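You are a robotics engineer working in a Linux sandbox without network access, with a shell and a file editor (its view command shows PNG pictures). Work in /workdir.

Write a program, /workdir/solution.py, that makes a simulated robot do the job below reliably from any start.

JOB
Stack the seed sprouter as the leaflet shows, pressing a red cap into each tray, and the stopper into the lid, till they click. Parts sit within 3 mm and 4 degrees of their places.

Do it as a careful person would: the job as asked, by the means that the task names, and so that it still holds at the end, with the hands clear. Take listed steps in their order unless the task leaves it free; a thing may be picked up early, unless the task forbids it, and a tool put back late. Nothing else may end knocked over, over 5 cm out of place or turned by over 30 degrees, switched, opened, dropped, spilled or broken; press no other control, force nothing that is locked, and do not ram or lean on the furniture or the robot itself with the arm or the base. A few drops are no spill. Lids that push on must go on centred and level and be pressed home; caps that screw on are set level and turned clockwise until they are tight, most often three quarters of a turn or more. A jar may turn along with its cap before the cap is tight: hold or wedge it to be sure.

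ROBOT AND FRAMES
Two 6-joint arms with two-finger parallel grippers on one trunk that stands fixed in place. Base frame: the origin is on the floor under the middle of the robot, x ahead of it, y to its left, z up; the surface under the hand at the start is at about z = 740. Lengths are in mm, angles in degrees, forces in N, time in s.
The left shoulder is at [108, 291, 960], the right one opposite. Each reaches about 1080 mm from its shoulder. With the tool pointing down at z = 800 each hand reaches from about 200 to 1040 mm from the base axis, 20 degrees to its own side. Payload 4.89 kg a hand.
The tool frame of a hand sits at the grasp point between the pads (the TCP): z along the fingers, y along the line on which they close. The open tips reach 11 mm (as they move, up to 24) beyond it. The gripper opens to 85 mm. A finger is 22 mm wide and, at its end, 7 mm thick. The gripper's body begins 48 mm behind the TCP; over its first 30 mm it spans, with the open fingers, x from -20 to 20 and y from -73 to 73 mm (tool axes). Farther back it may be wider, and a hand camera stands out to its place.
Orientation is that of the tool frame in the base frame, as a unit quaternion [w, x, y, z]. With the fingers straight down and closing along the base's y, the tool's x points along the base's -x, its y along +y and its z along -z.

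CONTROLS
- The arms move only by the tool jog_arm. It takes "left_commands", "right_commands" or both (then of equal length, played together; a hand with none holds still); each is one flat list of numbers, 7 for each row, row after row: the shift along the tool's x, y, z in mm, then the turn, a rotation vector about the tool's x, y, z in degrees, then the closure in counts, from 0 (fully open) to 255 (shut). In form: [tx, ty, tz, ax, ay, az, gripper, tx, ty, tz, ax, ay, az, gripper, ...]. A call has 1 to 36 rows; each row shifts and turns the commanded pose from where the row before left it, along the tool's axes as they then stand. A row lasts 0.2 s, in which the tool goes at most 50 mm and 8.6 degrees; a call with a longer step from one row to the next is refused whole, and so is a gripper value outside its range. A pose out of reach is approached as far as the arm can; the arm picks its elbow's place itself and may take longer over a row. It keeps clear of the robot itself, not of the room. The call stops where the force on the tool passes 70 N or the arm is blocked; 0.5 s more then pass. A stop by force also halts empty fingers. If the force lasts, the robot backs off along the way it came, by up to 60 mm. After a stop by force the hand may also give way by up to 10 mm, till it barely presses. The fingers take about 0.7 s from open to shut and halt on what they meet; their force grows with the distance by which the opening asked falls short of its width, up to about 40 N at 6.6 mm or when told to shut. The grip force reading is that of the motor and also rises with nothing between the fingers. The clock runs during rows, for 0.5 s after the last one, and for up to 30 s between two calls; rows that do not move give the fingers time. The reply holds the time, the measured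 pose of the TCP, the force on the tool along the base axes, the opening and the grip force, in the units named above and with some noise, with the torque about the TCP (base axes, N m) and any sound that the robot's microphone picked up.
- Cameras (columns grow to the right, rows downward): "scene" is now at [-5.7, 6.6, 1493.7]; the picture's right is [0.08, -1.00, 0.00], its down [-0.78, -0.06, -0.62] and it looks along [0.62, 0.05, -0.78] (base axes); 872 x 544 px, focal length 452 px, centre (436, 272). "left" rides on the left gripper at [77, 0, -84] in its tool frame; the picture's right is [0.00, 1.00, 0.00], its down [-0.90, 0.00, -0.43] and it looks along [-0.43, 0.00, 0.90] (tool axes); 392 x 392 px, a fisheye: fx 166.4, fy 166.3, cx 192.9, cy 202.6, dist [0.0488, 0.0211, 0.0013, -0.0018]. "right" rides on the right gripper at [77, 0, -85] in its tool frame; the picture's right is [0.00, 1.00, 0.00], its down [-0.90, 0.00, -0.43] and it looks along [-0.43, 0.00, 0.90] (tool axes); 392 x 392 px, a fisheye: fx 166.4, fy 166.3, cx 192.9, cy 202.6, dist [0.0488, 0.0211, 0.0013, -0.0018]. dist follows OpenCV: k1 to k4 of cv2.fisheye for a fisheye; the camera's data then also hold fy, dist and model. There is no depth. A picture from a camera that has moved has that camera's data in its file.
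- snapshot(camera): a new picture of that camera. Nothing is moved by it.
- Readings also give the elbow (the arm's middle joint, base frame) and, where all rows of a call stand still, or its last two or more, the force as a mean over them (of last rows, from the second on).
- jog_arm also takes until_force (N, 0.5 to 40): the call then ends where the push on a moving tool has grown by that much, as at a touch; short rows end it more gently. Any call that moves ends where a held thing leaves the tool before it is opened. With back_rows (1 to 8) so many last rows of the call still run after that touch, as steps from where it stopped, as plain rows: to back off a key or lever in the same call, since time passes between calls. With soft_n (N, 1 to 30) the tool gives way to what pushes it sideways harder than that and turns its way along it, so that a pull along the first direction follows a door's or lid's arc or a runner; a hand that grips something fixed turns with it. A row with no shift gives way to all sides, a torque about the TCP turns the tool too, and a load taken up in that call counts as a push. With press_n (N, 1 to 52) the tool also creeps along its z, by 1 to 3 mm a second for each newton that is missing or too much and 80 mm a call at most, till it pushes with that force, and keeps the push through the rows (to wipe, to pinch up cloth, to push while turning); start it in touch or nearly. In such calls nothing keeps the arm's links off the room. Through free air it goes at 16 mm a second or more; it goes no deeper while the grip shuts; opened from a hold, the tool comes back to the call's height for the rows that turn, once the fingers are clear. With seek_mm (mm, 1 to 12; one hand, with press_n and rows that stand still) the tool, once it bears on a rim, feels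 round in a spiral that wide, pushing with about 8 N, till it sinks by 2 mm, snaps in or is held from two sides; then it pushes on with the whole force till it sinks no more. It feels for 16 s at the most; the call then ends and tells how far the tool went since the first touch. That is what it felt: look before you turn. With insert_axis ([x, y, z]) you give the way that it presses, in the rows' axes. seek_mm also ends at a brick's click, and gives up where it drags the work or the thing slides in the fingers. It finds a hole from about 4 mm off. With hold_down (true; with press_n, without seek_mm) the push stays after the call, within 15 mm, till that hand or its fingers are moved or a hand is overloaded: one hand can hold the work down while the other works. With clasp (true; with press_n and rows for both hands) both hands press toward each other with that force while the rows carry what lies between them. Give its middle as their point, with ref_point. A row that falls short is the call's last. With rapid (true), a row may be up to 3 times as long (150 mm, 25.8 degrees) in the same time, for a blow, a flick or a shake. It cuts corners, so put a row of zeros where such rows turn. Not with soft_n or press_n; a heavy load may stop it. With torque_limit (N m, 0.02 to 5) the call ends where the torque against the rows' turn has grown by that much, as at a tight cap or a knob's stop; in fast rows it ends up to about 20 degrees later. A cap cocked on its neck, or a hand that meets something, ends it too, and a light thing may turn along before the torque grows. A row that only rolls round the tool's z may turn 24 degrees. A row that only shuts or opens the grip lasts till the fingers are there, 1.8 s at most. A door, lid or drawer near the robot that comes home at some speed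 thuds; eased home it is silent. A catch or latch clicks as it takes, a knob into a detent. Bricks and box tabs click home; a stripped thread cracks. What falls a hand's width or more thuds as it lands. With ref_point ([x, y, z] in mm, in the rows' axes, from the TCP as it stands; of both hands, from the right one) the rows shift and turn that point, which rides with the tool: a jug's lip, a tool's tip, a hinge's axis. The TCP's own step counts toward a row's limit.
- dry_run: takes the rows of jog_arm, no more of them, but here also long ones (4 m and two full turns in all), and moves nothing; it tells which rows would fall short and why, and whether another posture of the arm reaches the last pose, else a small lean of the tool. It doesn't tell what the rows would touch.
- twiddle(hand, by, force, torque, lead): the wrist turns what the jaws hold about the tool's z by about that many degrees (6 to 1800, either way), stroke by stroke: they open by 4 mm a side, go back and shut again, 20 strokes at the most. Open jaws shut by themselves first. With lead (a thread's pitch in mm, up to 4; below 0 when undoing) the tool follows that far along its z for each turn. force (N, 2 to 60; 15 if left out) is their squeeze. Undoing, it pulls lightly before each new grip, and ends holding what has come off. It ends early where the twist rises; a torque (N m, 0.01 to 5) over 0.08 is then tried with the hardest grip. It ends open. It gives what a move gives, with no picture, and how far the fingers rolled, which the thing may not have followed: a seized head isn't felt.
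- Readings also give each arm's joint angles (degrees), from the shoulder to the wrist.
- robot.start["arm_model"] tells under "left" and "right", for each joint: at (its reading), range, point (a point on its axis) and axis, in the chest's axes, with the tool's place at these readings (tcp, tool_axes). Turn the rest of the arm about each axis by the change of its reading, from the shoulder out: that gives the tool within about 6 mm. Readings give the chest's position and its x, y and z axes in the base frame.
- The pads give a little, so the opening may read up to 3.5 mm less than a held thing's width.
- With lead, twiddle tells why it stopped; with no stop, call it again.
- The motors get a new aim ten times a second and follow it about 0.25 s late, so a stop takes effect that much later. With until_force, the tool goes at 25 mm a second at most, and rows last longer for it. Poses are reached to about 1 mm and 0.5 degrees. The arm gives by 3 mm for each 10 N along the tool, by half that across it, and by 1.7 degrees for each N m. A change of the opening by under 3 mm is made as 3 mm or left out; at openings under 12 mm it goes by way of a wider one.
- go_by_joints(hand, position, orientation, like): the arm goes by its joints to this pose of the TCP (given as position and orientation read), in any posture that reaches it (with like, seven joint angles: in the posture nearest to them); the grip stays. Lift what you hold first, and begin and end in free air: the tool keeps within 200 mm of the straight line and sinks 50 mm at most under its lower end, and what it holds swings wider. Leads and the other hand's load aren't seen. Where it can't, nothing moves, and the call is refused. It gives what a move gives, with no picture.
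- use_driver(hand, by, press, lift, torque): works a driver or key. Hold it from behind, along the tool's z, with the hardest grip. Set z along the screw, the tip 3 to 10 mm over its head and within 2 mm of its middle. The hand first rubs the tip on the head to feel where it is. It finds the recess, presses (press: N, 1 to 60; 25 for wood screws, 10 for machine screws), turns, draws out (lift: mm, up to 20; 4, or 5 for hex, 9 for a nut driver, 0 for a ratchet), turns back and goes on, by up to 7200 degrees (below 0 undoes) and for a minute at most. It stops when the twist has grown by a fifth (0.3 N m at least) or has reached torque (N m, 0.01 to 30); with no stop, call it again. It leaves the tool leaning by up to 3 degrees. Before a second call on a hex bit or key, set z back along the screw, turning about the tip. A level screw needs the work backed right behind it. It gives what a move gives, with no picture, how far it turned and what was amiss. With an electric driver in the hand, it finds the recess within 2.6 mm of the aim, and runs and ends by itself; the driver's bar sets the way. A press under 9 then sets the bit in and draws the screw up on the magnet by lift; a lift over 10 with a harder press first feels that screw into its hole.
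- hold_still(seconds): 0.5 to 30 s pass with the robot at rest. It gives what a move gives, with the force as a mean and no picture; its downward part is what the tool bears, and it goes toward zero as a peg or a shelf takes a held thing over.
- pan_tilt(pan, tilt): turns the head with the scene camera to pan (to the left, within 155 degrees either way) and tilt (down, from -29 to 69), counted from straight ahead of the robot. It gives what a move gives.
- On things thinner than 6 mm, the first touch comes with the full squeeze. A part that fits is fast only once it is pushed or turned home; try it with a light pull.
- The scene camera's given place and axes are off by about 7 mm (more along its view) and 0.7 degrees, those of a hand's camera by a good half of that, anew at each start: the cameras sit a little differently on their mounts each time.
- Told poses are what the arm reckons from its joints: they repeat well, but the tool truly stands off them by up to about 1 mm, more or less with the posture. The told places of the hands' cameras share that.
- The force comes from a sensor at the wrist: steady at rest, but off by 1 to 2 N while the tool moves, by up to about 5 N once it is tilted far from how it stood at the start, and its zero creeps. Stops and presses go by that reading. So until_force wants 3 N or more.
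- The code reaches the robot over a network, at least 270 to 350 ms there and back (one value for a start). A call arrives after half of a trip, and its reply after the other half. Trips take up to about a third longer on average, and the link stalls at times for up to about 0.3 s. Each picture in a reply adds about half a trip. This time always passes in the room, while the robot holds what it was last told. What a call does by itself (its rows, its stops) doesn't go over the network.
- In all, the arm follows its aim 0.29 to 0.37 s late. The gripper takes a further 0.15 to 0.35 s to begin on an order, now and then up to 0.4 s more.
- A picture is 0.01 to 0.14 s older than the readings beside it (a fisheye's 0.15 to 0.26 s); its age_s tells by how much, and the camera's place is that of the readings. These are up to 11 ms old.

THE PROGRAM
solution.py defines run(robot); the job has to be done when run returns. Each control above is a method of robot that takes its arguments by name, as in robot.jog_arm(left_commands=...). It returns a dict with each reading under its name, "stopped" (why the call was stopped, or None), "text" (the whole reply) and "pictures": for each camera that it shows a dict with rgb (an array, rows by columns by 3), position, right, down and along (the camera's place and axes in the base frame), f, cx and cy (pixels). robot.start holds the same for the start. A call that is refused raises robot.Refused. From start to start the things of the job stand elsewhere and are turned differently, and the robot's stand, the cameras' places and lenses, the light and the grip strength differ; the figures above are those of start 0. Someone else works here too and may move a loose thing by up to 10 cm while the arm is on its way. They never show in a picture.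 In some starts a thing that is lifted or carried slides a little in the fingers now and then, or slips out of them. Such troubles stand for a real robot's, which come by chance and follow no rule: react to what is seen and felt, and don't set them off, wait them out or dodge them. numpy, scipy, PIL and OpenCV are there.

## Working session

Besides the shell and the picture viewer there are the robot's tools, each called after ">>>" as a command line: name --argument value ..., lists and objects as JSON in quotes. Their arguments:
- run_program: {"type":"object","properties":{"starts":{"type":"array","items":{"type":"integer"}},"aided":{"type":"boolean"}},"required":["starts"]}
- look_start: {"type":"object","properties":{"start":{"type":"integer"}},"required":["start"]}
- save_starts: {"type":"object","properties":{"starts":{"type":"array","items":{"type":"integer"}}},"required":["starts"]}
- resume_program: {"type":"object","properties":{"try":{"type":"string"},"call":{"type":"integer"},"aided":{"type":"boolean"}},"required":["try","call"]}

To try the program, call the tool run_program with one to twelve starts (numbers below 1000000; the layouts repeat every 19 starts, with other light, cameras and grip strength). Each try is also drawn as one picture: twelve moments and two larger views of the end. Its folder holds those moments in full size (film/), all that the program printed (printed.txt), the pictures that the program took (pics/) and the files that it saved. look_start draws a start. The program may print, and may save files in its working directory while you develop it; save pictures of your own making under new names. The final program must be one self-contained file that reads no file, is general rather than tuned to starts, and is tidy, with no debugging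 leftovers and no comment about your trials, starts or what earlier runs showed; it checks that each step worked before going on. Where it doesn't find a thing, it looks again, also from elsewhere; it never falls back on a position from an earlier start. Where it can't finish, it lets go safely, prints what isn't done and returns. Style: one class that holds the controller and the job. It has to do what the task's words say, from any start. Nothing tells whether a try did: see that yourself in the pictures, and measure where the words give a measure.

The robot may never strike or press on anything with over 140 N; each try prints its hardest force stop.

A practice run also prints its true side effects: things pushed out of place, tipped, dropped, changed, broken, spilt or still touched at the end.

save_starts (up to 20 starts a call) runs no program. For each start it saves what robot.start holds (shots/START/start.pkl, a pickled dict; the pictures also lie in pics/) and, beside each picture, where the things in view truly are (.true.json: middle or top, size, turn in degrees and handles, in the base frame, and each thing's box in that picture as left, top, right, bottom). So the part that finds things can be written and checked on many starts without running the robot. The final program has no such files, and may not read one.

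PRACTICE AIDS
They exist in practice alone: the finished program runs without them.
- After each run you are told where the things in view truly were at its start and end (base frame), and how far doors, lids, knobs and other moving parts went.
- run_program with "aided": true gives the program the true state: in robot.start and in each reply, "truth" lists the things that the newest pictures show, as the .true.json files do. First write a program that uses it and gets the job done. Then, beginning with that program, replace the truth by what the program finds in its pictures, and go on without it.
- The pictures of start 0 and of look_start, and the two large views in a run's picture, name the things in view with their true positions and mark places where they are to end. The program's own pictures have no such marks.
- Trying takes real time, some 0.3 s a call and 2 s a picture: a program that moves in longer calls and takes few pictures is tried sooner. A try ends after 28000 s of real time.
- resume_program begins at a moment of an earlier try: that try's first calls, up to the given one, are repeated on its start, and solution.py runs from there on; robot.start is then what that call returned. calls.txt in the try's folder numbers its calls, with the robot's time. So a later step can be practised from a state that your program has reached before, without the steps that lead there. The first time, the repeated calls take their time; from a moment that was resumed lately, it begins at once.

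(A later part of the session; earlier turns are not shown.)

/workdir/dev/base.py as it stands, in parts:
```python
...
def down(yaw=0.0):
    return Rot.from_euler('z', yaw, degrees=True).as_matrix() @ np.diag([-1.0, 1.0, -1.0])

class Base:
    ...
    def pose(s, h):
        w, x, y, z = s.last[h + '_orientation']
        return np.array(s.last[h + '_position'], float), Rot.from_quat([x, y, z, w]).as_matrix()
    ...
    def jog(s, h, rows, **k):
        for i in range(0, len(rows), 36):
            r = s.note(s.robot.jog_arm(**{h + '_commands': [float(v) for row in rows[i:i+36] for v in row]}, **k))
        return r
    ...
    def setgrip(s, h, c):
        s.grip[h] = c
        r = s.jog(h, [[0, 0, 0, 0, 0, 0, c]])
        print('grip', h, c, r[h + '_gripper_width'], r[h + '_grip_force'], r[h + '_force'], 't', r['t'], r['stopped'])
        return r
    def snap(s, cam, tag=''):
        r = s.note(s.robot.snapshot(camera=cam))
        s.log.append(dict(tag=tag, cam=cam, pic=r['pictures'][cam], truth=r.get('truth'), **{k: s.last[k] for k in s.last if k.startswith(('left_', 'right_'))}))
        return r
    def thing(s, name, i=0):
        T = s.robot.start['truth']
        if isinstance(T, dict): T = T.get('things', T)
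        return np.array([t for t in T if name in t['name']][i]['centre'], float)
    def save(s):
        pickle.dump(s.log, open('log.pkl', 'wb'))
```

View /tmp/s.png

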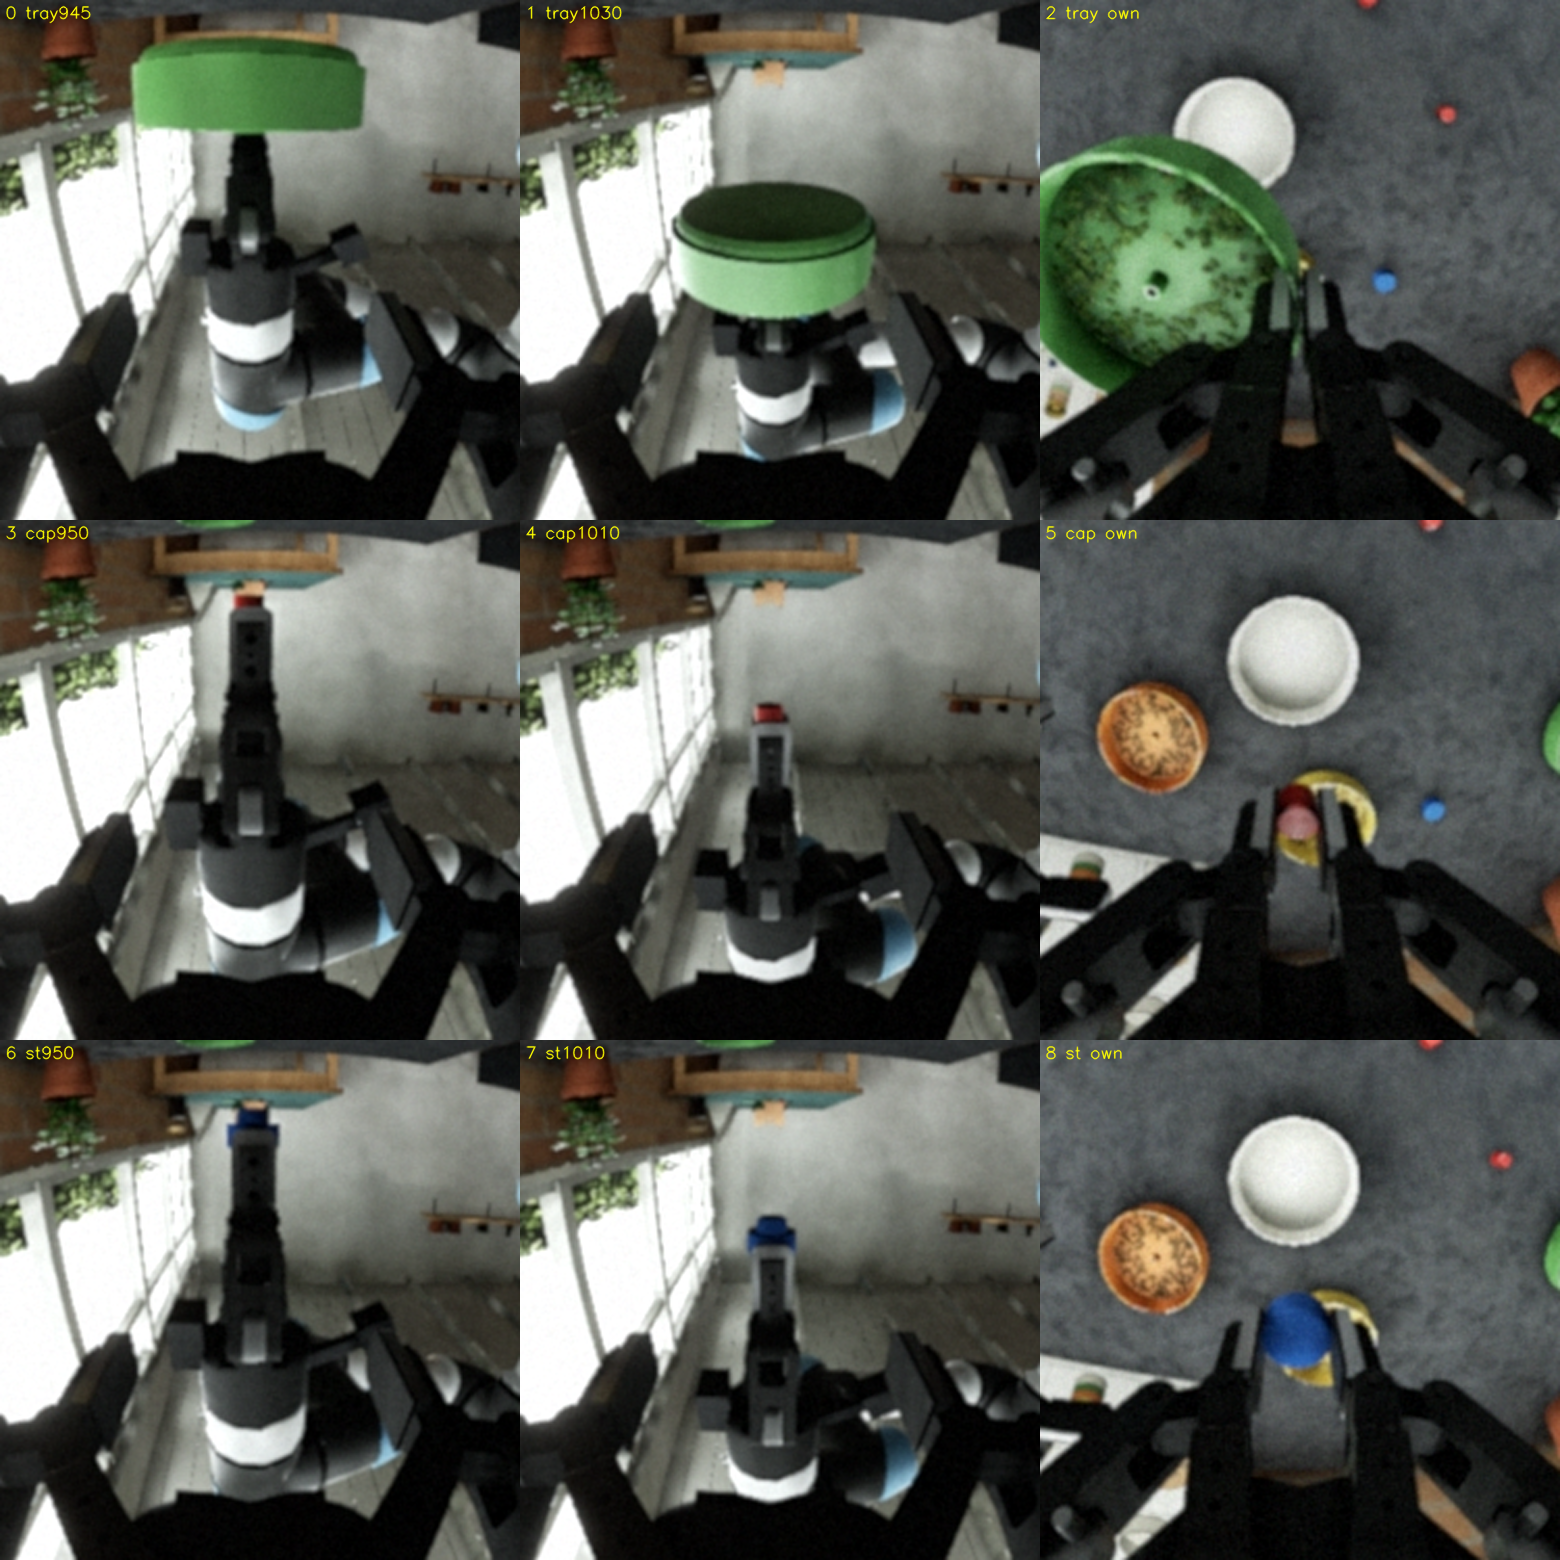

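```bash
cd /workdir; cat > dev/base2.py <<'EOF'

class B2(Base):
    def __init__(s, robot):
        super().__init__(robot)
        s.cmd = {h: s.pose(h) for h in ('left', 'right')}
    def go(s, h, p, R=None, step=45, turn=8, quiet=False, **k):
        p = np.array(p, float)
        p0, R0 = s.cmd[h]
        if R is None: R = R0
        rv = Rot.from_matrix(R0.T @ R).as_rotvec()
        n = max(1, int(np.ceil(max(np.linalg.norm(p - p0) / step, np.degrees(np.linalg.norm(rv)) / turn))))
        rows = []
        for i in range(n):
            Ri = R0 @ Rot.from_rotvec(rv * i / n).as_matrix()
            rows.append([*(Ri.T @ (p - p0) / n), *np.degrees(rv / n), s.grip[h]])
        r = s.jog(h, rows, **k)
        q, Q = s.pose(h)
        s.cmd[h] = (q, R) if r['stopped'] else (p, R)
        if not quiet or r['stopped']:
            print('go', h[0], p.round(1), 'err', (q - p).round(1), 'rot', np.degrees(Rot.from_matrix(Q @ R.T).as_rotvec()).round(1), 'F', r[h + '_force'], 'w', r[h+'_gripper_width'], 't', r['t'], (r['stopped'] or '')[:30], s.extra(r))
        return r
    def extra(s, r):
        return {k: v for k, v in r.items() if not k.startswith(('left', 'right', 'chest', 'head')) and k not in ('t', 'text', 'stopped', 'truth', 'pictures')}
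    def press(s, h, n, rows=5, **k):
        r = s.jog(h, [[0, 0, 0, 0, 0, 0, s.grip[h]]] * rows, press_n=n, **k)
        q, Q = s.pose(h)
        print('PRESS', n, k, q, 'F', r[h + '_force'], 'T', r[h + '_wrist_torque'], 'w', r[h+'_gripper_width'], 't', r['t'], r['stopped'], s.extra(r))
        s.cmd[h] = (q, s.cmd[h][1])
        return r
    def true(s, name, cam='scene'):
        r = s.snap(cam, 'true ' + name)
        for t in r['truth']:
            if name in t['name']: print('  TRUE', t['name'], t['centre'], 'tilt', t['tilt'], t['foot_top_z'])
EOF
cat > dev/e3.py <<'EOF'
def run(robot):
    s = B2(robot)
    bowl = s.thing('bowl'); Z = np.array([0, 0, 1.0])
    home = {'left': [450, 480, 1030], 'right': [450, -350, 1030]}
    for h in home: s.go(h, home[h], down())
    for d in ([0,0,0],[0,0,0],[0.3,0,0],[0.3,0,0],[0,0,-1],[0,0,-1],[0,0,-10],[0,0,-10], [0,0,0]):
        s.go('left', s.cmd['left'][0] + d)
    top = 782
    for i, name in enumerate(('green', 'orange', 'yellow')):
        g = s.thing(name); h = 'left' if g[1] > 50 else 'right'; side = 60 if h == 'left' else -60
        s.grip[h] = 170
        s.go(h, [g[0], g[1] + side, 950], quiet=True)
        s.go(h, [g[0], g[1] + side, 780], step=30)
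        s.setgrip(h, 255)
        s.go(h, [g[0], g[1] + side, top + 70], quiet=True)
        s.go(h, [bowl[0], bowl[1] + side, top + 70], quiet=True)
        s.go(h, [bowl[0], bowl[1] + side, top + 45])
        r = s.go(h, [bowl[0], bowl[1] + side, top + 25], step=1, until_force=4)
        if i == 0: print(r['stopped'])
        s.setgrip(h, 170)
        s.go(h, [bowl[0], bowl[1] + side, 950], quiet=True)
        s.true(name, h)
        top += 30
        s.go(h, home[h], quiet=True)
        c = s.thing('cap', i); h = 'left'
        s.grip[h] = 140
        s.go(h, [c[0], c[1], 950], quiet=True)
        s.go(h, [c[0], c[1], 770], step=30)
        s.setgrip(h, 255)
        s.go(h, [c[0], c[1], top + 60], quiet=True)
        s.go(h, [bowl[0], bowl[1], top + 60], quiet=True)
        s.go(h, [bowl[0], bowl[1], top + 30]); s.snap(h, 'over')
        s.go(h, [bowl[0], bowl[1], top - 5], step=1, until_force=4)
        for n in (8, 15, 25, 35):
            s.press(h, n)
        s.setgrip(h, 140)
        s.go(h, [bowl[0], bowl[1], top + 30]); s.true('cap', h)
        s.go(h, [bowl[0], bowl[1], 950], quiet=True)
        s.go(h, home[h], quiet=True)
    g = s.thing('lid'); h = 'right'
    s.grip[h] = 80
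    s.go(h, [g[0], g[1], 950], quiet=True)
    s.go(h, [g[0], g[1], 778], step=30)
    s.setgrip(h, 255)
    s.go(h, [g[0], g[1], top + 70], quiet=True)
    s.go(h, [bowl[0], bowl[1], top + 70], quiet=True)
    s.go(h, [bowl[0], bowl[1], top + 45]); s.snap(h, 'over')
    s.go(h, [bowl[0], bowl[1], top + 25], step=1, until_force=4)
    s.setgrip(h, 80)
    s.go(h, [bowl[0], bowl[1], 950], quiet=True); s.true('lid', h)
    s.go(h, home[h], quiet=True)
    g = s.thing('stopper'); h = 'left'
    s.grip[h] = 100
    s.go(h, [g[0], g[1], 950], quiet=True)
    s.go(h, [g[0], g[1], 778], step=30)
    s.setgrip(h, 255)
    s.go(h, [g[0], g[1], top + 90], quiet=True)
    s.go(h, [bowl[0], bowl[1], top + 90], quiet=True)
    s.go(h, [bowl[0], bowl[1], top + 68]); s.snap(h, 'over')
    s.go(h, [bowl[0], bowl[1], top + 40], step=1, until_force=4)
    for n in (8, 15, 25, 35):
        s.press(h, n)
    s.setgrip(h, 100)
    s.go(h, [bowl[0], bowl[1], 970], quiet=True); s.true('', h)
    s.go(h, home[h], quiet=True)
    s.save()
EOF
cat dev/base.py dev/base2.py dev/e3.py > solution.py
```

```text
(no output)
```

>>> run_program --starts '[0]' --aided true

```text
start 0: the program ran to its end; ended at 232 s after 123 calls; force stops 1, the hardest at 70 N; side effects: none; picture: runs/004_start0/film.png
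truly, at the start (base frame, mm): green seed tray middle [657.0, 482.0, 758.0], turned 65.0 degrees; orange seed tray middle [663.0, -57.0, 758.0], turned -24.0 degrees; yellow seed tray middle [770.0, 136.0, 758.0], turned 104.0 degrees; sprouter lid middle [616.0, -274.0, 753.0], turned -153.0 degrees; siphon cap middle [551.0, 327.0, 748.0], turned -44.0 degrees; siphon cap middle [435.0, 235.0, 748.0], turned 62.0 degrees; siphon cap middle [391.0, 51.0, 748.0], turned 78.0 degrees; vent stopper middle [762.0, 276.0, 750.0], turned 114.0 degrees; sprouter bowl middle [580.0, 100.0, 761.0], turned -90.0 degrees
truly, at the end (base frame, mm): green seed tray middle [580.0, 101.0, 793.0], turned 82.0 degrees; orange seed tray middle [581.0, 100.0, 822.0], turned -25.0 degrees; yellow seed tray middle [581.0, 101.0, 851.0], turned 103.0 degrees; sprouter lid middle [581.0, 101.0, 876.0], turned -153.0 degrees; vent stopper middle [581.0, 101.0, 893.0], turned 114.0 degrees
0 39.8 [-1.7, -0.5, -0.1] t 180.6 None
go r [580. 100. 917.] err [ 0.1  1.2 -0.8] rot [-0.1  0.   0. ] F [-1.3, 0.1, -0.3] w 36.0 t 188.0  {'stops so far': '1, the hardest at 70 N'}
go r [580. 100. 897.] err [0.2 1.3 3. ] rot [ 0.  -0.1  0. ] F [-1.3, -0.3, 1.5] w 36.0 t 193.4 stopped in row 20 (right hand) {'stops so far': '1, the hardest at 70 N', 'stopped in row 20 (right hand)': "the force on the tool changed by as much as was asked; the commanded pose now lies on the row's line, as far along as the tool got"}
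grip right 80 58.8 0.0 [-1.0, -0.1, 0.5] t 195.1 None
  TRUE sprouter lid [579.0, 101.0, 876.0] tilt 0 [862.0, 889.0]
go l [762. 276. 778.] err [ -0.2  -1.1 -15.4] rot [ 0.  -0.1 -0.1] F [-0.1, 0.3, 0.4] w 51.2 t 204.9  {'stops so far': '1, the hardest at 70 N'}
grip left 255 26.4 39.6 [-1.3, 0.3, 4.6] t 207.3 None
go l [580. 100. 940.] err [ -0.6  -0.7 -16. ] rot [ 0.  -0.1  0. ] F [-0.7, -0.6, 0.3] w 27.2 t 212.6  {'stops so far': '1, the hardest at 70 N'}
go l [580. 100. 912.] err [-0.9 -0.4  0.9] rot [ 0.  -0.1  0. ] F [-0.3, -0.1, 1.2] w 27.5 t 216.7 stopped in row 15 (left hand): {'stops so far': '1, the hardest at 70 N', 'stopped in row 15 (left hand)': "the force on the tool changed by as much as was asked; the commanded pose now lies on the row's line, as far along as the tool got"}
PRESS 8 {} [579.1  99.6 912.9] F [-1.5, 0.4, 7.2] T [0.11, 0.01, 0.02] w 27.5 t 218.7 None {'stops so far': '1, the hardest at 70 N'}
PRESS 15 {} [579.1  99.5 912.8] F [-3.2, 0.5, 14.2] T [0.2, 0.02, 0.02] w 27.5 t 220.6 None {'stops so far': '1, the hardest at 70 N'}
PRESS 25 {} [579.1  99.4 912.8] F [-5.4, 1.3, 24.8] T [0.28, 0.1, 0.02] w 27.5 t 222.6 None {'stops so far': '1, the hardest at 70 N'}
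PRESS 35 {} [579.2  99.4 912.7] F [-7.1, 2.0, 33.9] T [0.36, 0.19, 0.04] w 27.5 t 224.5 None {'stops so far': '1, the hardest at 70 N'}
grip left 100 52.0 0.0 [-0.9, -1.1, -0.2] t 226.7 None
  TRUE green seed tray [580.0, 101.0, 793.0] tilt 0 [775.0, 811.0]
  TRUE orange seed tray [581.0, 100.0, 822.0] tilt 0 [804.0, 840.0]
  TRUE yellow seed tray [581.0, 101.0, 851.0] tilt 0 [833.0, 869.0]
  TRUE sprouter lid [581.0, 101.0, 876.0] tilt 0 [862.0, 889.0]
  TRUE siphon cap [594.0, 95.0, 794.0] tilt 90 [784.0, 804.0]
  TRUE siphon cap [581.0, 100.0, 823.0] tilt 0 [815.0, 832.0]
  TRUE siphon cap [581.0, 101.0, 853.0] tilt 0 [844.0, 861.0]
  TRUE vent stopper [581.0, 101.0, 893.0] tilt 0 [882.0, 903.0]
  TRUE sprouter bowl [580.0, 102.0, 761.0] tilt 0 [740.0, 782.0]
```

```bash
cd /workdir; head -c 9500 runs/004_start0/printed.txt | cut -c1-400
```

```text
go l [ 450.  480. 1030.] err [ 0.1  0.5 -0.3] rot [ 0.  -0.1  0.1] F [-0.4, -0.6, 0.0] w 85.2 t 1.3  {}
go r [ 450. -350. 1030.] err [-0.7 -0.3  0.2] rot [ 0.2 -0.2  0. ] F [0.0, 0.0, -0.2] w 85.2 t 4.0  {}
go l [ 450.  480. 1030.] err [ 0.4  0.2 -0.3] rot [0.1 0.  0.1] F [0.4, -0.1, -0.5] w 85.2 t 5.2  {}
go l [ 450.  480. 1030.] err [ 0.4  0.2 -0.3] rot [0.1 0.  0.1] F [0.3, -0.2, -0.6] w 85.2 t 6.3  {}
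go l [ 450.3  480.  1030. ] err [ 0.1  0.2 -0.3] rot [0.1 0.  0.1] F [0.2, -0.3, -0.3] w 85.2 t 7.5  {}
go l [ 450.6  480.  1030. ] err [-0.2  0.2 -0.3] rot [0.1 0.  0.1] F [0.4, -0.1, -0.6] w 85.2 t 8.6  {}
go l [ 450.6  480.  1029. ] err [-0.5  0.1 -0.2] rot [0.1 0.  0.1] F [-0.4, 0.0, -0.4] w 85.2 t 9.8  {}
go l [ 450.6  480.  1028. ] err [-0.5  0.3 -0.1] rot [0.1 0.  0.1] F [-0.7, -0.5, 0.2] w 85.2 t 10.9  {}
go l [ 450.6  480.  1018. ] err [-0.4  0.3  0.2] rot [0.1 0.  0.1] F [0.5, -0.6, -0.1] w 85.2 t 12.1  {}
go l [ 450.6  480.  1008. ] err [-0.2  0.2 -0.1] rot [0.1 0.  0.1] F [-0.1, -0.4, 0.3] w 85.2 t 13.2  {}
go l [ 450.6  480.  1008. ] err [-0.2  0.3  0. ] rot [0.1 0.  0.1] F [-0.4, -0.5, 0.2] w 85.2 t 14.3  {}
go l [657. 542. 780.] err [ 0.3  0.  -0.2] rot [ 0.2 -0.1  0. ] F [-0.8, 0.0, -0.7] w 29.2 t 18.6  {}
grip left 255 4.1 36.4 [-0.1, -0.2, -0.1] t 20.3 None
go l [580. 160. 827.] err [-0.1  1.2  0.4] rot [-0.2 -0.2 -0.1] F [-0.2, -0.5, -0.4] w 4.1 t 26.6  {}
go l [580. 160. 807.] err [ 0.1  1.1 10.2] rot [-0.2 -0.1  0. ] F [-0.2, -0.7, -1.4] w 4.1 t 30.1 stopped in row 13 (left hand): {'stopped in row 13 (left hand)': "the force on the tool changed by as much as was asked; the commanded pose now lies on the row's line, as far along as the tool got"}
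stopped in row 13 (left hand): the force on the tool changed by as much as was asked; the commanded pose now lies on the row's line, as far along as the tool got
grip left 170 28.1 0.1 [-0.2, -0.8, -0.5] t 32.5 None
  TRUE green seed tray [579.0, 103.0, 793.0] tilt 0 [775.0, 811.0]
go l [551. 327. 770.] err [ 0.5 -0.9 -0.2] rot [-0.2 -0.1  0. ] F [-0.1, -0.6, 0.3] w 38.8 t 41.2  {}
grip left 255 15.6 39.8 [0.2, -0.2, 0.1] t 42.9 None
go l [580. 100. 842.] err [-0.2 -1.   0.5] rot [-0.2 -0.2 -0.1] F [0.2, -0.6, 0.6] w 15.6 t 47.8  {}
go l [580. 100. 807.] err [-0.2 -1.  19.2] rot [-0.2 -0.2 -0.1] F [0.0, -0.6, 0.7] w 15.6 t 53.0 stopped in row 20 (left hand): {'stopped in row 20 (left hand)': "the force on the tool changed by as much as was asked; the commanded pose now lies on the row's line, as far along as the tool got"}
PRESS 8 {} [580.1  98.9 826.1] F [-1.8, -0.3, 6.9] T [0.19, -0.03, 0.02] w 15.6 t 54.9 None {}
PRESS 15 {} [580.4  98.9 825.8] F [-0.3, -2.0, 15.3] T [0.17, 0.01, 0.01] w 15.6 t 56.9 None {}
PRESS 25 {} [581.5  98.5 824.5] F [0.8, -0.4, 24.0] T [0.15, -0.03, -0.01] w 15.6 t 58.8 None {}
PRESS 35 {} [583.8  99.3 818.4] F [3.1, 3.7, 29.9] T [0.21, 0.02, -0.02] w 15.1 t 60.8 None {}
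grip left 140 38.4 0.1 [0.1, -0.3, 0.5] t 62.8 None
go l [580. 100. 842.] err [ -4.4   0.  -14. ] rot [ 0.  -0.1 -0.1] F [-0.3, -0.9, -0.8] w 38.4 t 63.9  {}
  TRUE siphon cap [593.0, 96.0, 794.0] tilt 90 [784.0, 804.0]
  TRUE siphon cap [435.0, 235.0, 748.0] tilt 0 [740.0, 757.0]
  TRUE siphon cap [391.0, 51.0, 748.0] tilt 0 [740.0, 757.0]
go r [ 663. -117.  780.] err [-0.7  0.   0.6] rot [0. 0. 0.] F [-0.2, -0.2, -0.4] w 28.7 t 73.9  {}
grip right 255 4.4 36.7 [-0.7, 0.0, 0.2] t 75.6 None
go r [580.  40. 857.] err [-0.8 -0.2  0.8] rot [-0.1 -0.1  0. ] F [-0.4, -0.3, -1.4] w 4.4 t 80.1  {}
go r [580.  40. 837.] err [-0.9 -0.3 14.2] rot [0. 0. 0.] F [0.0, 0.1, 0.7] w 4.4 t 82.8 stopped in row 10 (right hand) {'stopped in row 10 (right hand)': "the force on the tool changed by as much as was asked; the commanded pose now lies on the row's line, as far along as the tool got"}
grip right 170 28.1 0.0 [0.0, -0.1, 0.3] t 84.3 None
  TRUE orange seed tray [579.0, 98.0, 825.0] tilt 5 [801.0, 849.0]
go l [435. 235. 770.] err [-4.2  0.6 -6.8] rot [ 0.  -0.1 -0.1] F [-4.9, 1.6, 25.4] w 36.0 t 94.3  {}
grip left 255 15.6 39.6 [-6.3, 0.1, 27.2] t 96.0 None
go l [580. 100. 872.] err [ -4.3   0.2 -14.8] rot [ 0.  -0.1 -0.1] F [-0.1, -0.2, 0.1] w 15.6 t 100.7  {}
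go l [580. 100. 837.] err [-4.6 -0.1 14.4] rot [ 0.  -0.1 -0.1] F [-0.1, -0.1, 0.1] w 15.6 t 103.7 stopped in row 9 (left hand):  {'stopped in row 9 (left hand)': "the force on the tool changed by as much as was asked; the commanded pose now lies on the row's line, as far along as the tool got"}
PRESS 8 {} [575.9 100.  842.2] F [-1.3, 0.0, 11.8] T [0.13, -0.02, 0.01] w 15.6 t 105.7 None {}
PRESS 15 {} [576.1 100.1 842. ] F [-3.2, 1.3, 14.6] T [0.13, 0.02, 0.01] w 15.6 t 107.6 None {}
PRESS 25 {} [575.6 100.2 839.5] F [0.3, -0.6, 2.0] T [0.07, 0.0, 0.0] w 15.6 t 108.9 stopped in row 3 (left hand): the force on the tool passed its limit at 70 N (the readings are from after the stop); the commanded pose is now the measured one {'stops so far': '1, the hardest at 70 N', 'stopped in row 3 (left hand)': 'the force on the tool passed its limit at 70 N (the readings are from after the
PRESS 35 {} [575.8 100.1 839.3] F [-8.2, 3.4, 35.1] T [0.2, 0.26, -0.02] w 15.6 t 110.8 None {'stops so far': '1, the hardest at 70 N'}
grip left 140 38.8 0.0 [0.2, 0.2, 0.1] t 113.3 None
go l [580. 100. 872.] err [ -0.7   0.4 -15.2] rot [ 0.  -0.1 -0.1] F [0.1, -0.2, -0.6] w 38.8 t 114.5  {'stops so far': '1, the hardest at 70 N'}
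  TRUE siphon cap [594.0, 95.0, 794.0] tilt 90 [784.0, 804.0]
  TRUE siphon cap [581.0, 100.0, 823.0] tilt 0 [815.0, 832.0]
  TRUE siphon cap [391.0, 51.0, 748.0] tilt 0 [740.0, 757.0]
go l [770. 196. 780.] err [ 2.  -1.7 -6.1] rot [-0.5 -0.3 -0.1] F [-1.8, -2.4, 16.2] w 29.6 t 124.5  {'stops so far': '1, the hardest at 70 N'}
grip left 255 4.8 36.7 [-2.3, 1.4, 20.3] t 126.2 None
go l [580. 160. 887.] err [  0.3  -0.1 -14.5] rot [ 0.  -0.3 -0.1] F [-0.4, -0.4, -1.7] w 4.4 t 130.8  {'stops so far': '1, the hardest at 70 N'}
go l [580. 160. 867.] err [ 0.6 -0.2  1.2] rot [-0.1 -0.2 -0.1] F [0.8, -0.3, 0.9] w 4.4 t 133.1 stopped in row 7 (left hand):  {'stops so far': '1, the hardest at 70 N', 'stopped in row 7 (left hand)': "the force on the tool changed by as much as was asked; the commanded pose now lies on the row's line, as far along as the tool got"}
grip left 170 28.1 0.1 [0.7, -0.2, 0.4] t 134.9 None
  TRUE yellow seed tray [580.0, 101.0, 851.0] tilt 0 [833.0, 869.0]
go l [391.  51. 770.] err [ 0.   0.9 -0.6] rot [-0.1 -0.2 -0.1] F [-0.4, -0.6, 0.1] w 38.8 t 144.5  {'stops so far': '1, the hardest at 70 N'}
grip left 255 15.6 39.6 [-0.3, -0.7, 0.3] t 146.2 None
go l [580. 100. 902.] err [-0.3  0.1  0.1] rot [-0.1 -0.2 -0.1] F [0.1, -0.8, 0.6] w 15.6 t 151.0  {'stops so far': '1, the hardest at 70 N'}
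go l [580. 100. 867.] err [0.  0.2 7.7] rot [-0.1 -0.2 -0.1] F [-0.4, -0.1, 0.0] w 15.6 t 158.6 stopped in row 31 (left hand): {'stops so far': '1, the hardest at 70 N', 'stopped in row 31 (left hand)': "the force on the tool changed by as much as was asked; the commanded pose now lies on the row's line, as far along as the tool got"}
PRESS 8 {} [580.2 100.3 874.6] F [-2.0, 0.6, 6.5] T [0.09, -0.08, 0.0] w 15.6 t 160.5 None {'stops so far': '1, the hardest at 70 N'}
PRESS 15 {} [580.  100.4 873.7] F [-2.7, 1.5, 13.0] T [0.06, 0.12, 0.01] w 15.6 t 162.5 None {'heard': 'snap', 'stops so far': '1, the hardest at 70 N'}
PRESS 25 {} [580.5 100.4 872.7] F [-2.8, 2.3, 23.5] T [0.18, 0.12, 0.02] w 15.1 t 164.4 None {'stops so far': '1, the hardest at 70 N'}
PRESS 35 {} [580.7 100.2 868.6] F [-4.3, 3.4, 33.8] T [0.2, 0.24, 0.01] w 15.1 t 166.4 None {'stops so far': '1, the hardest at 70 N'}
grip left 140 38.4 0.1 [0.5, -0.6, -0.5] t 168.8 None
go l [580. 100. 902.] err [ -1.4   0.2 -16.2] rot [-0.1 -0.1  0. ] F [0.4, 0.0, 0.4] w 38.4 t 170.0  {'stops so far': '1, the hardest at 70 N'}
  TRUE siphon cap [594.0, 95.0, 794.0] tilt 90 [784.0, 804.0]
  TRUE siphon cap [581.0, 100.0, 823.0] tilt 0 [815.0, 832.0]
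  TRUE siphon cap [582.0, 100.0, 853.0] tilt 0 [844.0, 861.0]
go r [ 616. -274.  778.] err [ 0.3  0.5 -0.3] rot [0. 0. 0.] F [-1.3, -0.5, 0.0] w 58.8 t 178.8  {'stops so far': '1, the hardest at 70 N'}
grip right 255 36.0 39.8 [-1.7, -0.5, -0.1] t 180.6 None
go r [580. 100. 917.] err [ 0.1  1.2 -0.8] rot [-0.1  0.   0. ] F [-1.3, 0.1, -0.3] w 36.0 t 188.0  {'stops so far': '1, the hardest at 70 N'}
go r [580. 100. 897.] err [0.2 1.3 3. ] rot [ 0.  -0.1  0. ] F [-1.3, -0.3, 1.5] w 36.0 t 193.4 stopped in row 20 (right hand) {'stops so far': '1, the hardest at 70 N', 'stopped in row 20 (right hand)': "the force on the tool changed by as much as was asked; the commanded pose now lies on the row's line, as far along as the tool got"}
grip right 80 58.8 0.0 [-1.0, -0.1, 0.5] t 195.1 None
  TRUE sprouter lid [579.0, 101.0, 876.0] tilt 0 [862.0, 889.0]
go l [762. 276. 778.] err [ -0.2  -1.1 -15.4] rot [ 0.  -0.1 -0.1] F [-0.1, 0.3, 0.4] w 51.2 t 204.9  {'stops so far': '1, the hardest at 70 N'}
grip left 255 26.4 39.6 [-1.3, 0.3, 4.6] t 207.3 None
go l [580. 100. 940.] err [ -0.6  -0.7 -16. ] rot [ 0.  -0.1  0. ] F [-0.7, -0.6, 0.3] w 27.2 t 212.6  {'stops so far': '1, the hardest at 70 N'}
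go l [580. 100. 912.] err [-0.9 -0.4  0.9] rot [ 0.  -0.1  0. ] F [-0.3, -0.1, 1.2] w 27.5 t 216.7 stopped in row 15 (left hand): {'stops so far': '1, the hardest at 70 N', 'stopped in row 15 (left hand)': "the force on the tool changed by as much as was asked; the commanded pose now lies on t
```

```bash
cd /workdir; cat > dev/geo.py <<'EOF'
import numpy as np, cv2, pickle
def project(p, P):
    d = np.asarray(P, float) - p['position']
    x, y, z = d @ p['right'], d @ p['down'], d @ p['along']
    if p.get('model') == 'fisheye':
        r = np.hypot(x, y) + 1e-9; th = np.arctan2(r, z); k = p['dist']; t2 = th * th
        s = th * (1 + t2 * (k[0] + t2 * (k[1] + t2 * (k[2] + t2 * k[3])))) / r
        return np.stack([p['cx'] + p['f'] * x * s, p['cy'] + p['fy'] * y * s], -1)
    return np.stack([p['cx'] + p['f'] * x / z, p['cy'] + p['f'] * y / z], -1)
def rect(p, o, a, b, ra, rb, k=4, grid=10):
    A, B = np.meshgrid(np.arange(ra[0], ra[1], 1 / k), np.arange(rb[0], rb[1], 1 / k))
    uv = project(p, np.array(o, float) + A[..., None] * np.array(a, float) + B[..., None] * np.array(b, float)).astype(np.float32)
    im = cv2.remap(p['rgb'], uv[..., 0], uv[..., 1], cv2.INTER_CUBIC)
    if grid:
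        g = im.copy()
        for v in range(int(np.ceil(ra[0] / grid)) * grid, ra[1], grid):
            cv2.line(g, (int((v - ra[0]) * k), 0), (int((v - ra[0]) * k), 9999), (255, 255, 0), 1)
            if v % (2 * grid) == 0: cv2.putText(im, str(v), (int((v - ra[0]) * k), 12), 0, 0.4, (255, 0, 255))
        for v in range(int(np.ceil(rb[0] / grid)) * grid, rb[1], grid):
            cv2.line(g, (0, int((v - rb[0]) * k)), (9999, int((v - rb[0]) * k)), (255, 255, 0), 1)
            if v % (2 * grid) == 0: cv2.putText(im, str(v), (0, int((v - rb[0]) * k)), 0, 0.4, (255, 0, 255))
        im = cv2.addWeighted(im, 0.8, g, 0.2, 0)
    return im
EOF
cat > dev/e4.py <<'EOF'
def run(robot):
    s = B2(robot)
    H = Rot.from_euler('x', 90, degrees=True).as_matrix() @ down(90)
    s.go('right', [600, -60, 1050], down(90))
    s.go('right', [600, -60, 1000], H)
    L = 'left'
    s.go(L, [600, 130, 920], down()); s.snap('right', 'x')
    s.go(L, [600, 130, 920], down(90))
    for c in (255, 140, 80):
        s.setgrip(L, c); s.snap('right', 'y%d' % c)
    st = s.thing('stopper')
    s.go(L, [st[0], st[1], 900], down(90))
    s.go(L, [st[0], st[1], 779], step=30)
    s.setgrip(L, 255)
    s.go(L, [st[0], st[1], 955])
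    s.go(L, [600, 10, 955]); s.snap('right', 'st')
    s.go(L, [st[0], st[1], 955])
    s.go(L, [st[0], st[1], 780], step=20)
    s.setgrip(L, 80)
    s.go(L, [st[0], st[1], 950])
    s.go(L, [500, 450, 1000], down())
    s.go('right', [600, -60, 1050], down(90))
    lid = s.thing('lid'); h = 'right'
    s.grip[h] = 80
    s.go(h, [lid[0], lid[1], 950], down(90)); s.go(h, [lid[0], lid[1], 778], step=30); s.setgrip(h, 255)
    s.go(h, [lid[0], lid[1], 955]); s.go(h, [600, 0, 955])
    s.go(L, [600, 200, 1050], down(-90))
    s.go(L, [600, 100, 1000], Rot.from_euler('x', -90, degrees=True).as_matrix() @ down(-90)); s.snap('left', 'lid')
    s.go(h, [600, 0, 1000]); s.snap('left', 'lid2')
    s.go(h, [lid[0], lid[1], 955]); s.go(h, [lid[0], lid[1], 779], step=20); s.setgrip(h, 80); s.go(h, [lid[0], lid[1], 900])
    s.save()
EOF
cat dev/base.py dev/base2.py dev/e4.py > solution.py
```

```text
(no output)
```

>>> run_program --starts '[0]' --aided true

```text
start 0: the program ran to its end; ended at 74 s after 37 calls; force stops 0; side effects: none; picture: runs/005_start0/film.png
truly, at the start (base frame, mm): green seed tray middle [657.0, 482.0, 758.0], turned 65.0 degrees; orange seed tray middle [663.0, -57.0, 758.0], turned -24.0 degrees; yellow seed tray middle [770.0, 136.0, 758.0], turned 104.0 degrees; sprouter lid middle [616.0, -274.0, 753.0], turned -153.0 degrees; siphon cap middle [551.0, 327.0, 748.0], turned -44.0 degrees; siphon cap middle [435.0, 235.0, 748.0], turned 62.0 degrees; siphon cap middle [391.0, 51.0, 748.0], turned 78.0 degrees; vent stopper middle [762.0, 276.0, 750.0], turned 114.0 degrees; sprouter bowl middle [580.0, 100.0, 761.0], turned -90.0 degrees
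truly, at the end (base frame, mm): green seed tray middle [657.0, 482.0, 758.0], turned 65.0 degrees; orange seed tray middle [663.0, -57.0, 758.0], turned -24.0 degrees; yellow seed tray middle [770.0, 136.0, 758.0], turned 104.0 degrees; sprouter lid middle [547.0, -225.0, 754.0], turned -154.0 degrees; siphon cap middle [551.0, 327.0, 748.0], turned -44.0 degrees; siphon cap middle [435.0, 235.0, 748.0], turned 62.0 degrees; siphon cap middle [391.0, 51.0, 748.0], turned 78.0 degrees; vent stopper middle [761.0, 276.0, 750.0], turned 113.0 degrees; sprouter bowl middle [580.0, 100.0, 761.0], turned -90.0 degrees; leaflet middle [930.0, -232.0, 873.0], turned -97.0 degrees
.6  {}
go l [600. 130. 920.] err [-0.3 -0.5 -0.2] rot [0.2 0.  0. ] F [-0.6, -0.6, 0.1] w 85.2 t 9.2  {}
go l [600. 130. 920.] err [-0.1 -0.1  0. ] rot [0.  0.  0.1] F [-0.2, -0.9, 0.2] w 85.2 t 13.0  {}
grip left 255 0.0 28.1 [0.0, -0.8, 0.6] t 15.1 None
grip left 140 38.8 0.2 [0.1, -0.4, 0.7] t 17.3 None
grip left 80 58.8 0.1 [0.0, -0.6, 0.1] t 19.3 None
go l [762. 276. 900.] err [0.1 0.3 0.1] rot [0.  0.2 0. ] F [-0.1, -0.3, 0.2] w 58.8 t 21.7  {}
go l [762. 276. 779.] err [-0.2  0.2  0.5] rot [ 0.2 -0.   0. ] F [0.2, -1.7, 0.0] w 58.8 t 23.6  {}
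grip left 255 26.4 39.6 [0.0, -1.8, 0.8] t 26.1 None
go l [762. 276. 955.] err [-0.4  0.1  0.1] rot [0. 0. 0.] F [-0.5, -0.6, -0.3] w 26.4 t 27.8  {}
go l [600.  10. 955.] err [ 0.1 -0.6  0.2] rot [0. 0. 0.] F [0.0, -0.7, 0.0] w 26.4 t 30.2  {}
go l [762. 276. 955.] err [-0.2  0.5  0. ] rot [0. 0. 0.] F [-0.4, -1.0, -0.4] w 26.4 t 33.0  {}
go l [762. 276. 780.] err [-0.6  0.2  0.4] rot [ 0.2 -0.   0. ] F [0.3, -0.9, -0.1] w 26.4 t 35.7  {}
grip left 80 58.8 0.0 [0.0, -0.9, 0.6] t 37.5 None
go l [762. 276. 950.] err [-0.5  0.2  0.5] rot [0. 0. 0.] F [-0.4, -0.9, -1.0] w 58.8 t 39.2  {}
go l [ 500.  450. 1000.] err [-0.3  0.6  0.7] rot [ 0.1 -0.3  0. ] F [0.0, 0.2, -0.7] w 58.8 t 42.5  {}
go r [ 600.  -60. 1050.] err [0.3 1.9 1.2] rot [-2.3 -0.1  0. ] F [-0.4, 0.2, 0.0] w 85.2 t 46.0  {}
go r [ 616. -274.  950.] err [ 0.1 -2.2  9.5] rot [-2.3  0.   0. ] F [-0.1, 0.4, 0.9] w 58.5 t 48.2  {}
go r [ 616. -274.  778.] err [-0.2 -9.4  9.8] rot [-2.4  0.   0. ] F [-0.7, 0.5, -0.3] w 58.5 t 50.4  {}
grip right 255 0.0 31.3 [-0.8, 0.5, -0.3] t 52.5 None
go r [ 616. -274.  955.] err [-0.7 -1.6  9.6] rot [-2.3 -0.1  0. ] F [-0.3, 0.1, -0.9] w 0.0 t 54.2  {}
go r [600.   0. 955.] err [-0.4 -2.  -2. ] rot [-2.6  0.   0. ] F [-0.4, -0.4, -0.6] w 0.0 t 56.6  {}
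go l [ 600.  200. 1050.] err [-0.9 -0.1  0.9] rot [-0.   0.2 -0.2] F [0.5, -0.1, 0.2] w 58.8 t 59.9  {}
go l [ 600.  100. 1000.] err [-0.1  0.2  1.6] rot [ 0.6 -0.1  0.2] F [-3.1, -2.1, -4.5] w 58.8 t 63.5  {}
go r [ 600.    0. 1000.] err [-0.8 -0.8 -1.7] rot [-2.3 -0.1  0. ] F [-0.5, 0.2, -0.1] w 0.0 t 65.1  {}
go r [ 616. -274.  955.] err [-0.3 -2.3  9.4] rot [-2.3 -0.1  0. ] F [0.2, 0.0, 0.5] w 0.0 t 67.8  {}
go r [ 616. -274.  779.] err [-0.6 -8.9  9. ] rot [-2.4  0.   0. ] F [-0.9, -0.1, 0.9] w 0.0 t 70.6  {}
grip right 80 58.0 0.1 [-0.8, -0.2, 0.7] t 72.3 None
go r [ 616. -274.  900.] err [-0.4 -3.9  9.3] rot [-2.3 -0.1  0. ] F [-1.1, 0.3, -0.8] w 58.0 t 74.1  {}
```

```bash
cd /workdir; python3 -c "
import sys; sys.path.insert(0,'dev')
from geo import *
L=pickle.load(open('runs/005_start0/log.pkl','rb'))
ims=[rect(l['pic'],l['left_position'],[1,0,0],[0,0,-1],(-120,100),(-170,40),k=2) for l in L[:4]]
top=np.hstack(ims)
a=rect(L[4]['pic'],L[4]['left_position'],[1,0,0],[0,0,-1],(-30,30),(-5,50),k=8,grid=5)
b=rect(L[5]['pic'],L[5]['right_position'],[1,0,0],[0,0,-1],(-80,80),(-5,50),k=8,grid=5)
M=np.vstack([top,np.hstack([a,b])])
M=(255*(M/255.)**0.6).astype(np.uint8)
cv2.imwrite('/tmp/s.png',M[...,::-1])
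"
```

```text
(no output)
```

View /tmp/s.png

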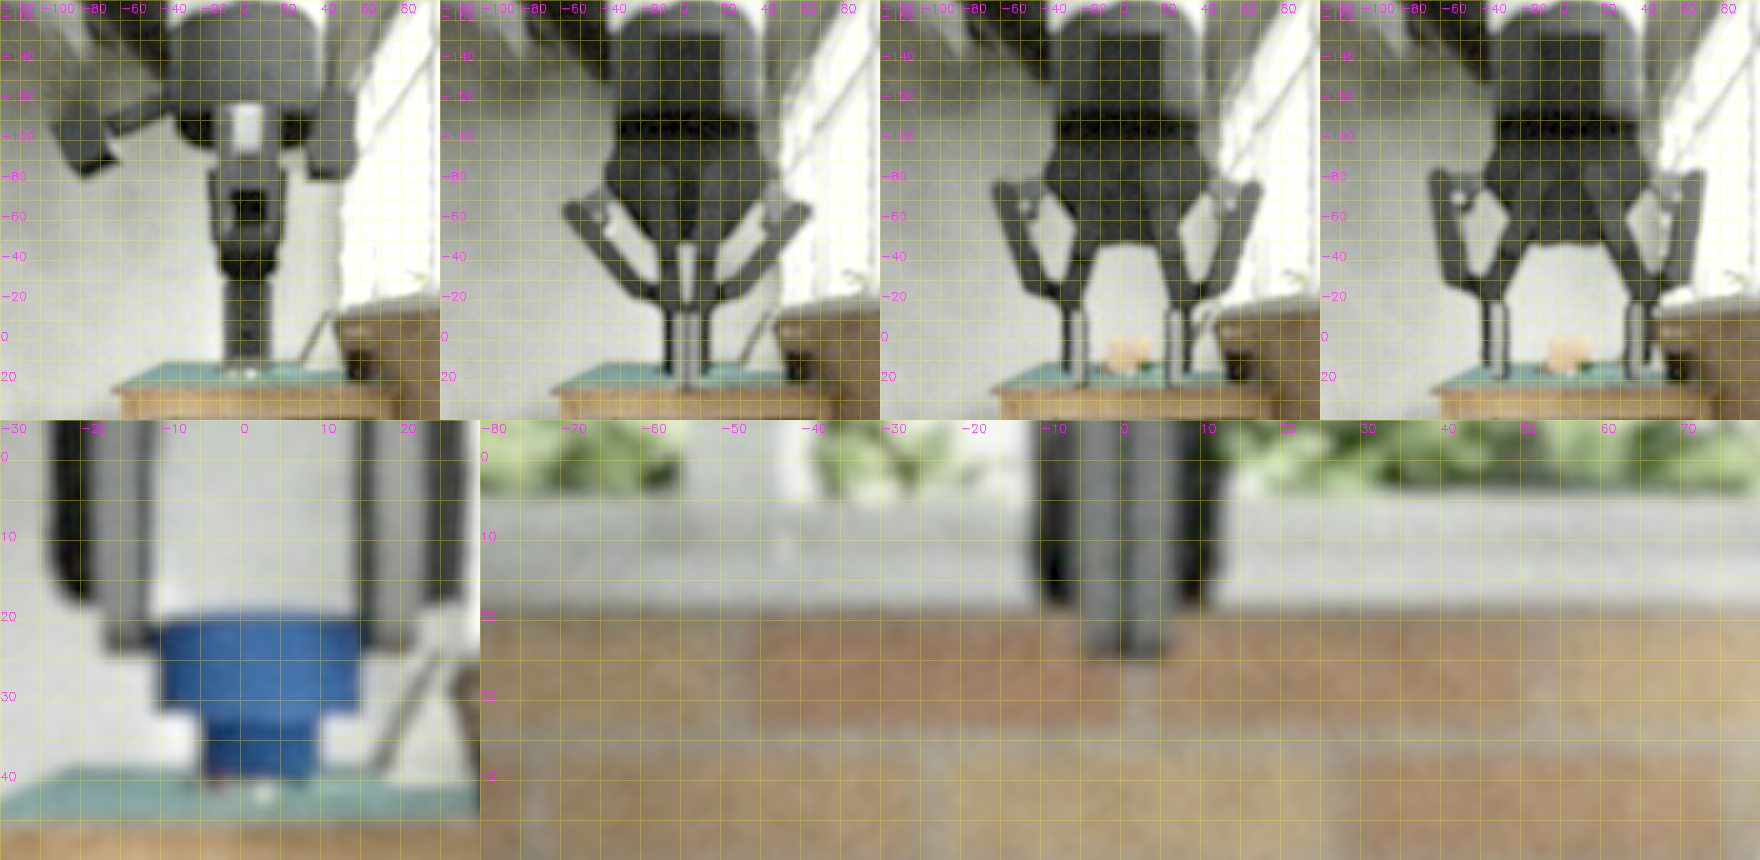

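```bash
cd /workdir; cat > dev/base3.py <<'EOF'

class B3(B2):
    def go(s, h, p, R=None, quiet=True, **k):
        q, Q = s.pose(h)
        R0 = s.cmd[h][1]
        if R is None: R = R0
        if np.degrees(Rot.from_matrix(Q @ R0.T).magnitude()) > 0.7: R0 = Q
        s.cmd[h] = (q, R0)
        r = B2.go(s, h, p, R, quiet=quiet, **k)
        return r
    def extra(s, r):
        return {k: v for k, v in B2.extra(s, r).items() if not k.startswith('stop')}
    def settle(s, h, p):
        for i in range(4):
            s.go(h, p)
            if np.linalg.norm((s.pose(h)[0] - p)[:2]) < 0.3: break
    def rel(s, h, d, n=1, **k):
        R = s.cmd[h][1]
        r = s.jog(h, [[*(R.T @ np.array(d, float) / n), 0, 0, 0, s.grip[h]]] * n, **k)
        return r
    def say(s, h, tag, r):
        print(tag, s.pose(h)[0], 'F', r[h + '_force'], 'T', r[h + '_wrist_torque'], 'w', r[h + '_gripper_width'], 't', r['t'], (r['stopped'] or '')[:200] if 'changed by' not in (r['stopped'] or '') else 'touch', s.extra(r))
    def tr(s, name, i=0):
        return np.array([t for t in s.truth if name in t['name']][i]['centre'], float)
EOF
cat > dev/e5.py <<'EOF'
def run(robot):
    s = B3(robot)
    bowl = s.thing('bowl')
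    home = {'left': [450, 480, 1030], 'right': [450, -350, 1030]}
    for h in home: s.go(h, home[h], down())
    h = 'left'; top = 782; side = 60
    g = s.thing('green')
    s.grip[h] = 170
    s.go(h, [g[0], g[1] + side, 850]); s.settle(h, [g[0], g[1] + side, 780]); s.setgrip(h, 255)
    s.go(h, [g[0], g[1] + side, top + 70]); s.go(h, [bowl[0], bowl[1] + side, top + 70]); s.settle(h, [bowl[0], bowl[1] + side - 1, top + 45])
    s.say(h, 'tray', s.rel(h, [0, 0, -20], 20, until_force=4))
    s.setgrip(h, 170); s.go(h, [bowl[0], bowl[1] + side, 900]); s.true('', h)
    c = s.thing('cap', 0)
    s.grip[h] = 140
    s.go(h, [c[0], c[1], 900]); s.go(h, [c[0], c[1], 800]); s.settle(h, [c[0], c[1], 770]); s.setgrip(h, 255)
    s.go(h, [c[0], c[1], 870]); s.go(h, [bowl[0], bowl[1], 870])
    for dx, dy in ((4, 0), (3, 0), (-4, 0), (-3, 0), (0, 4), (0, 3), (0, -4), (0, -3), (2, 0), (-2, 0), (0, 2), (0, -2), (1, 0)):
        s.snap(h); t = s.tr('green')
        s.settle(h, [t[0] + dx, t[1] + dy, 832])
        s.say(h, f'try {dx} {dy} tray {t[:2]}', s.rel(h, [0, 0, -20], 20, until_force=4))
        s.say(h, '   push', s.rel(h, [0, 0, -1.5], 2))
        s.rel(h, [0, 0, 22], 4)
    s.snap(h); t = s.tr('green')
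    s.settle(h, [t[0] + 3, t[1] + 2, 832])
    s.say(h, 'touch', s.rel(h, [0, 0, -20], 20, until_force=4))
    r = s.press(h, 12, seek_mm=5); print(r['text'][-400:])
    s.true('green', h); s.true('cap', h)
    for i in range(6):
        s.say(h, '   push', s.rel(h, [0, 0, -1.5], 2))
    s.setgrip(h, 140); s.rel(h, [0, 0, 40], 4); s.true('cap', h)
    s.save()
EOF
cat dev/base.py dev/base2.py dev/base3.py dev/e5.py > solution.py
```

```text
(no output)
```

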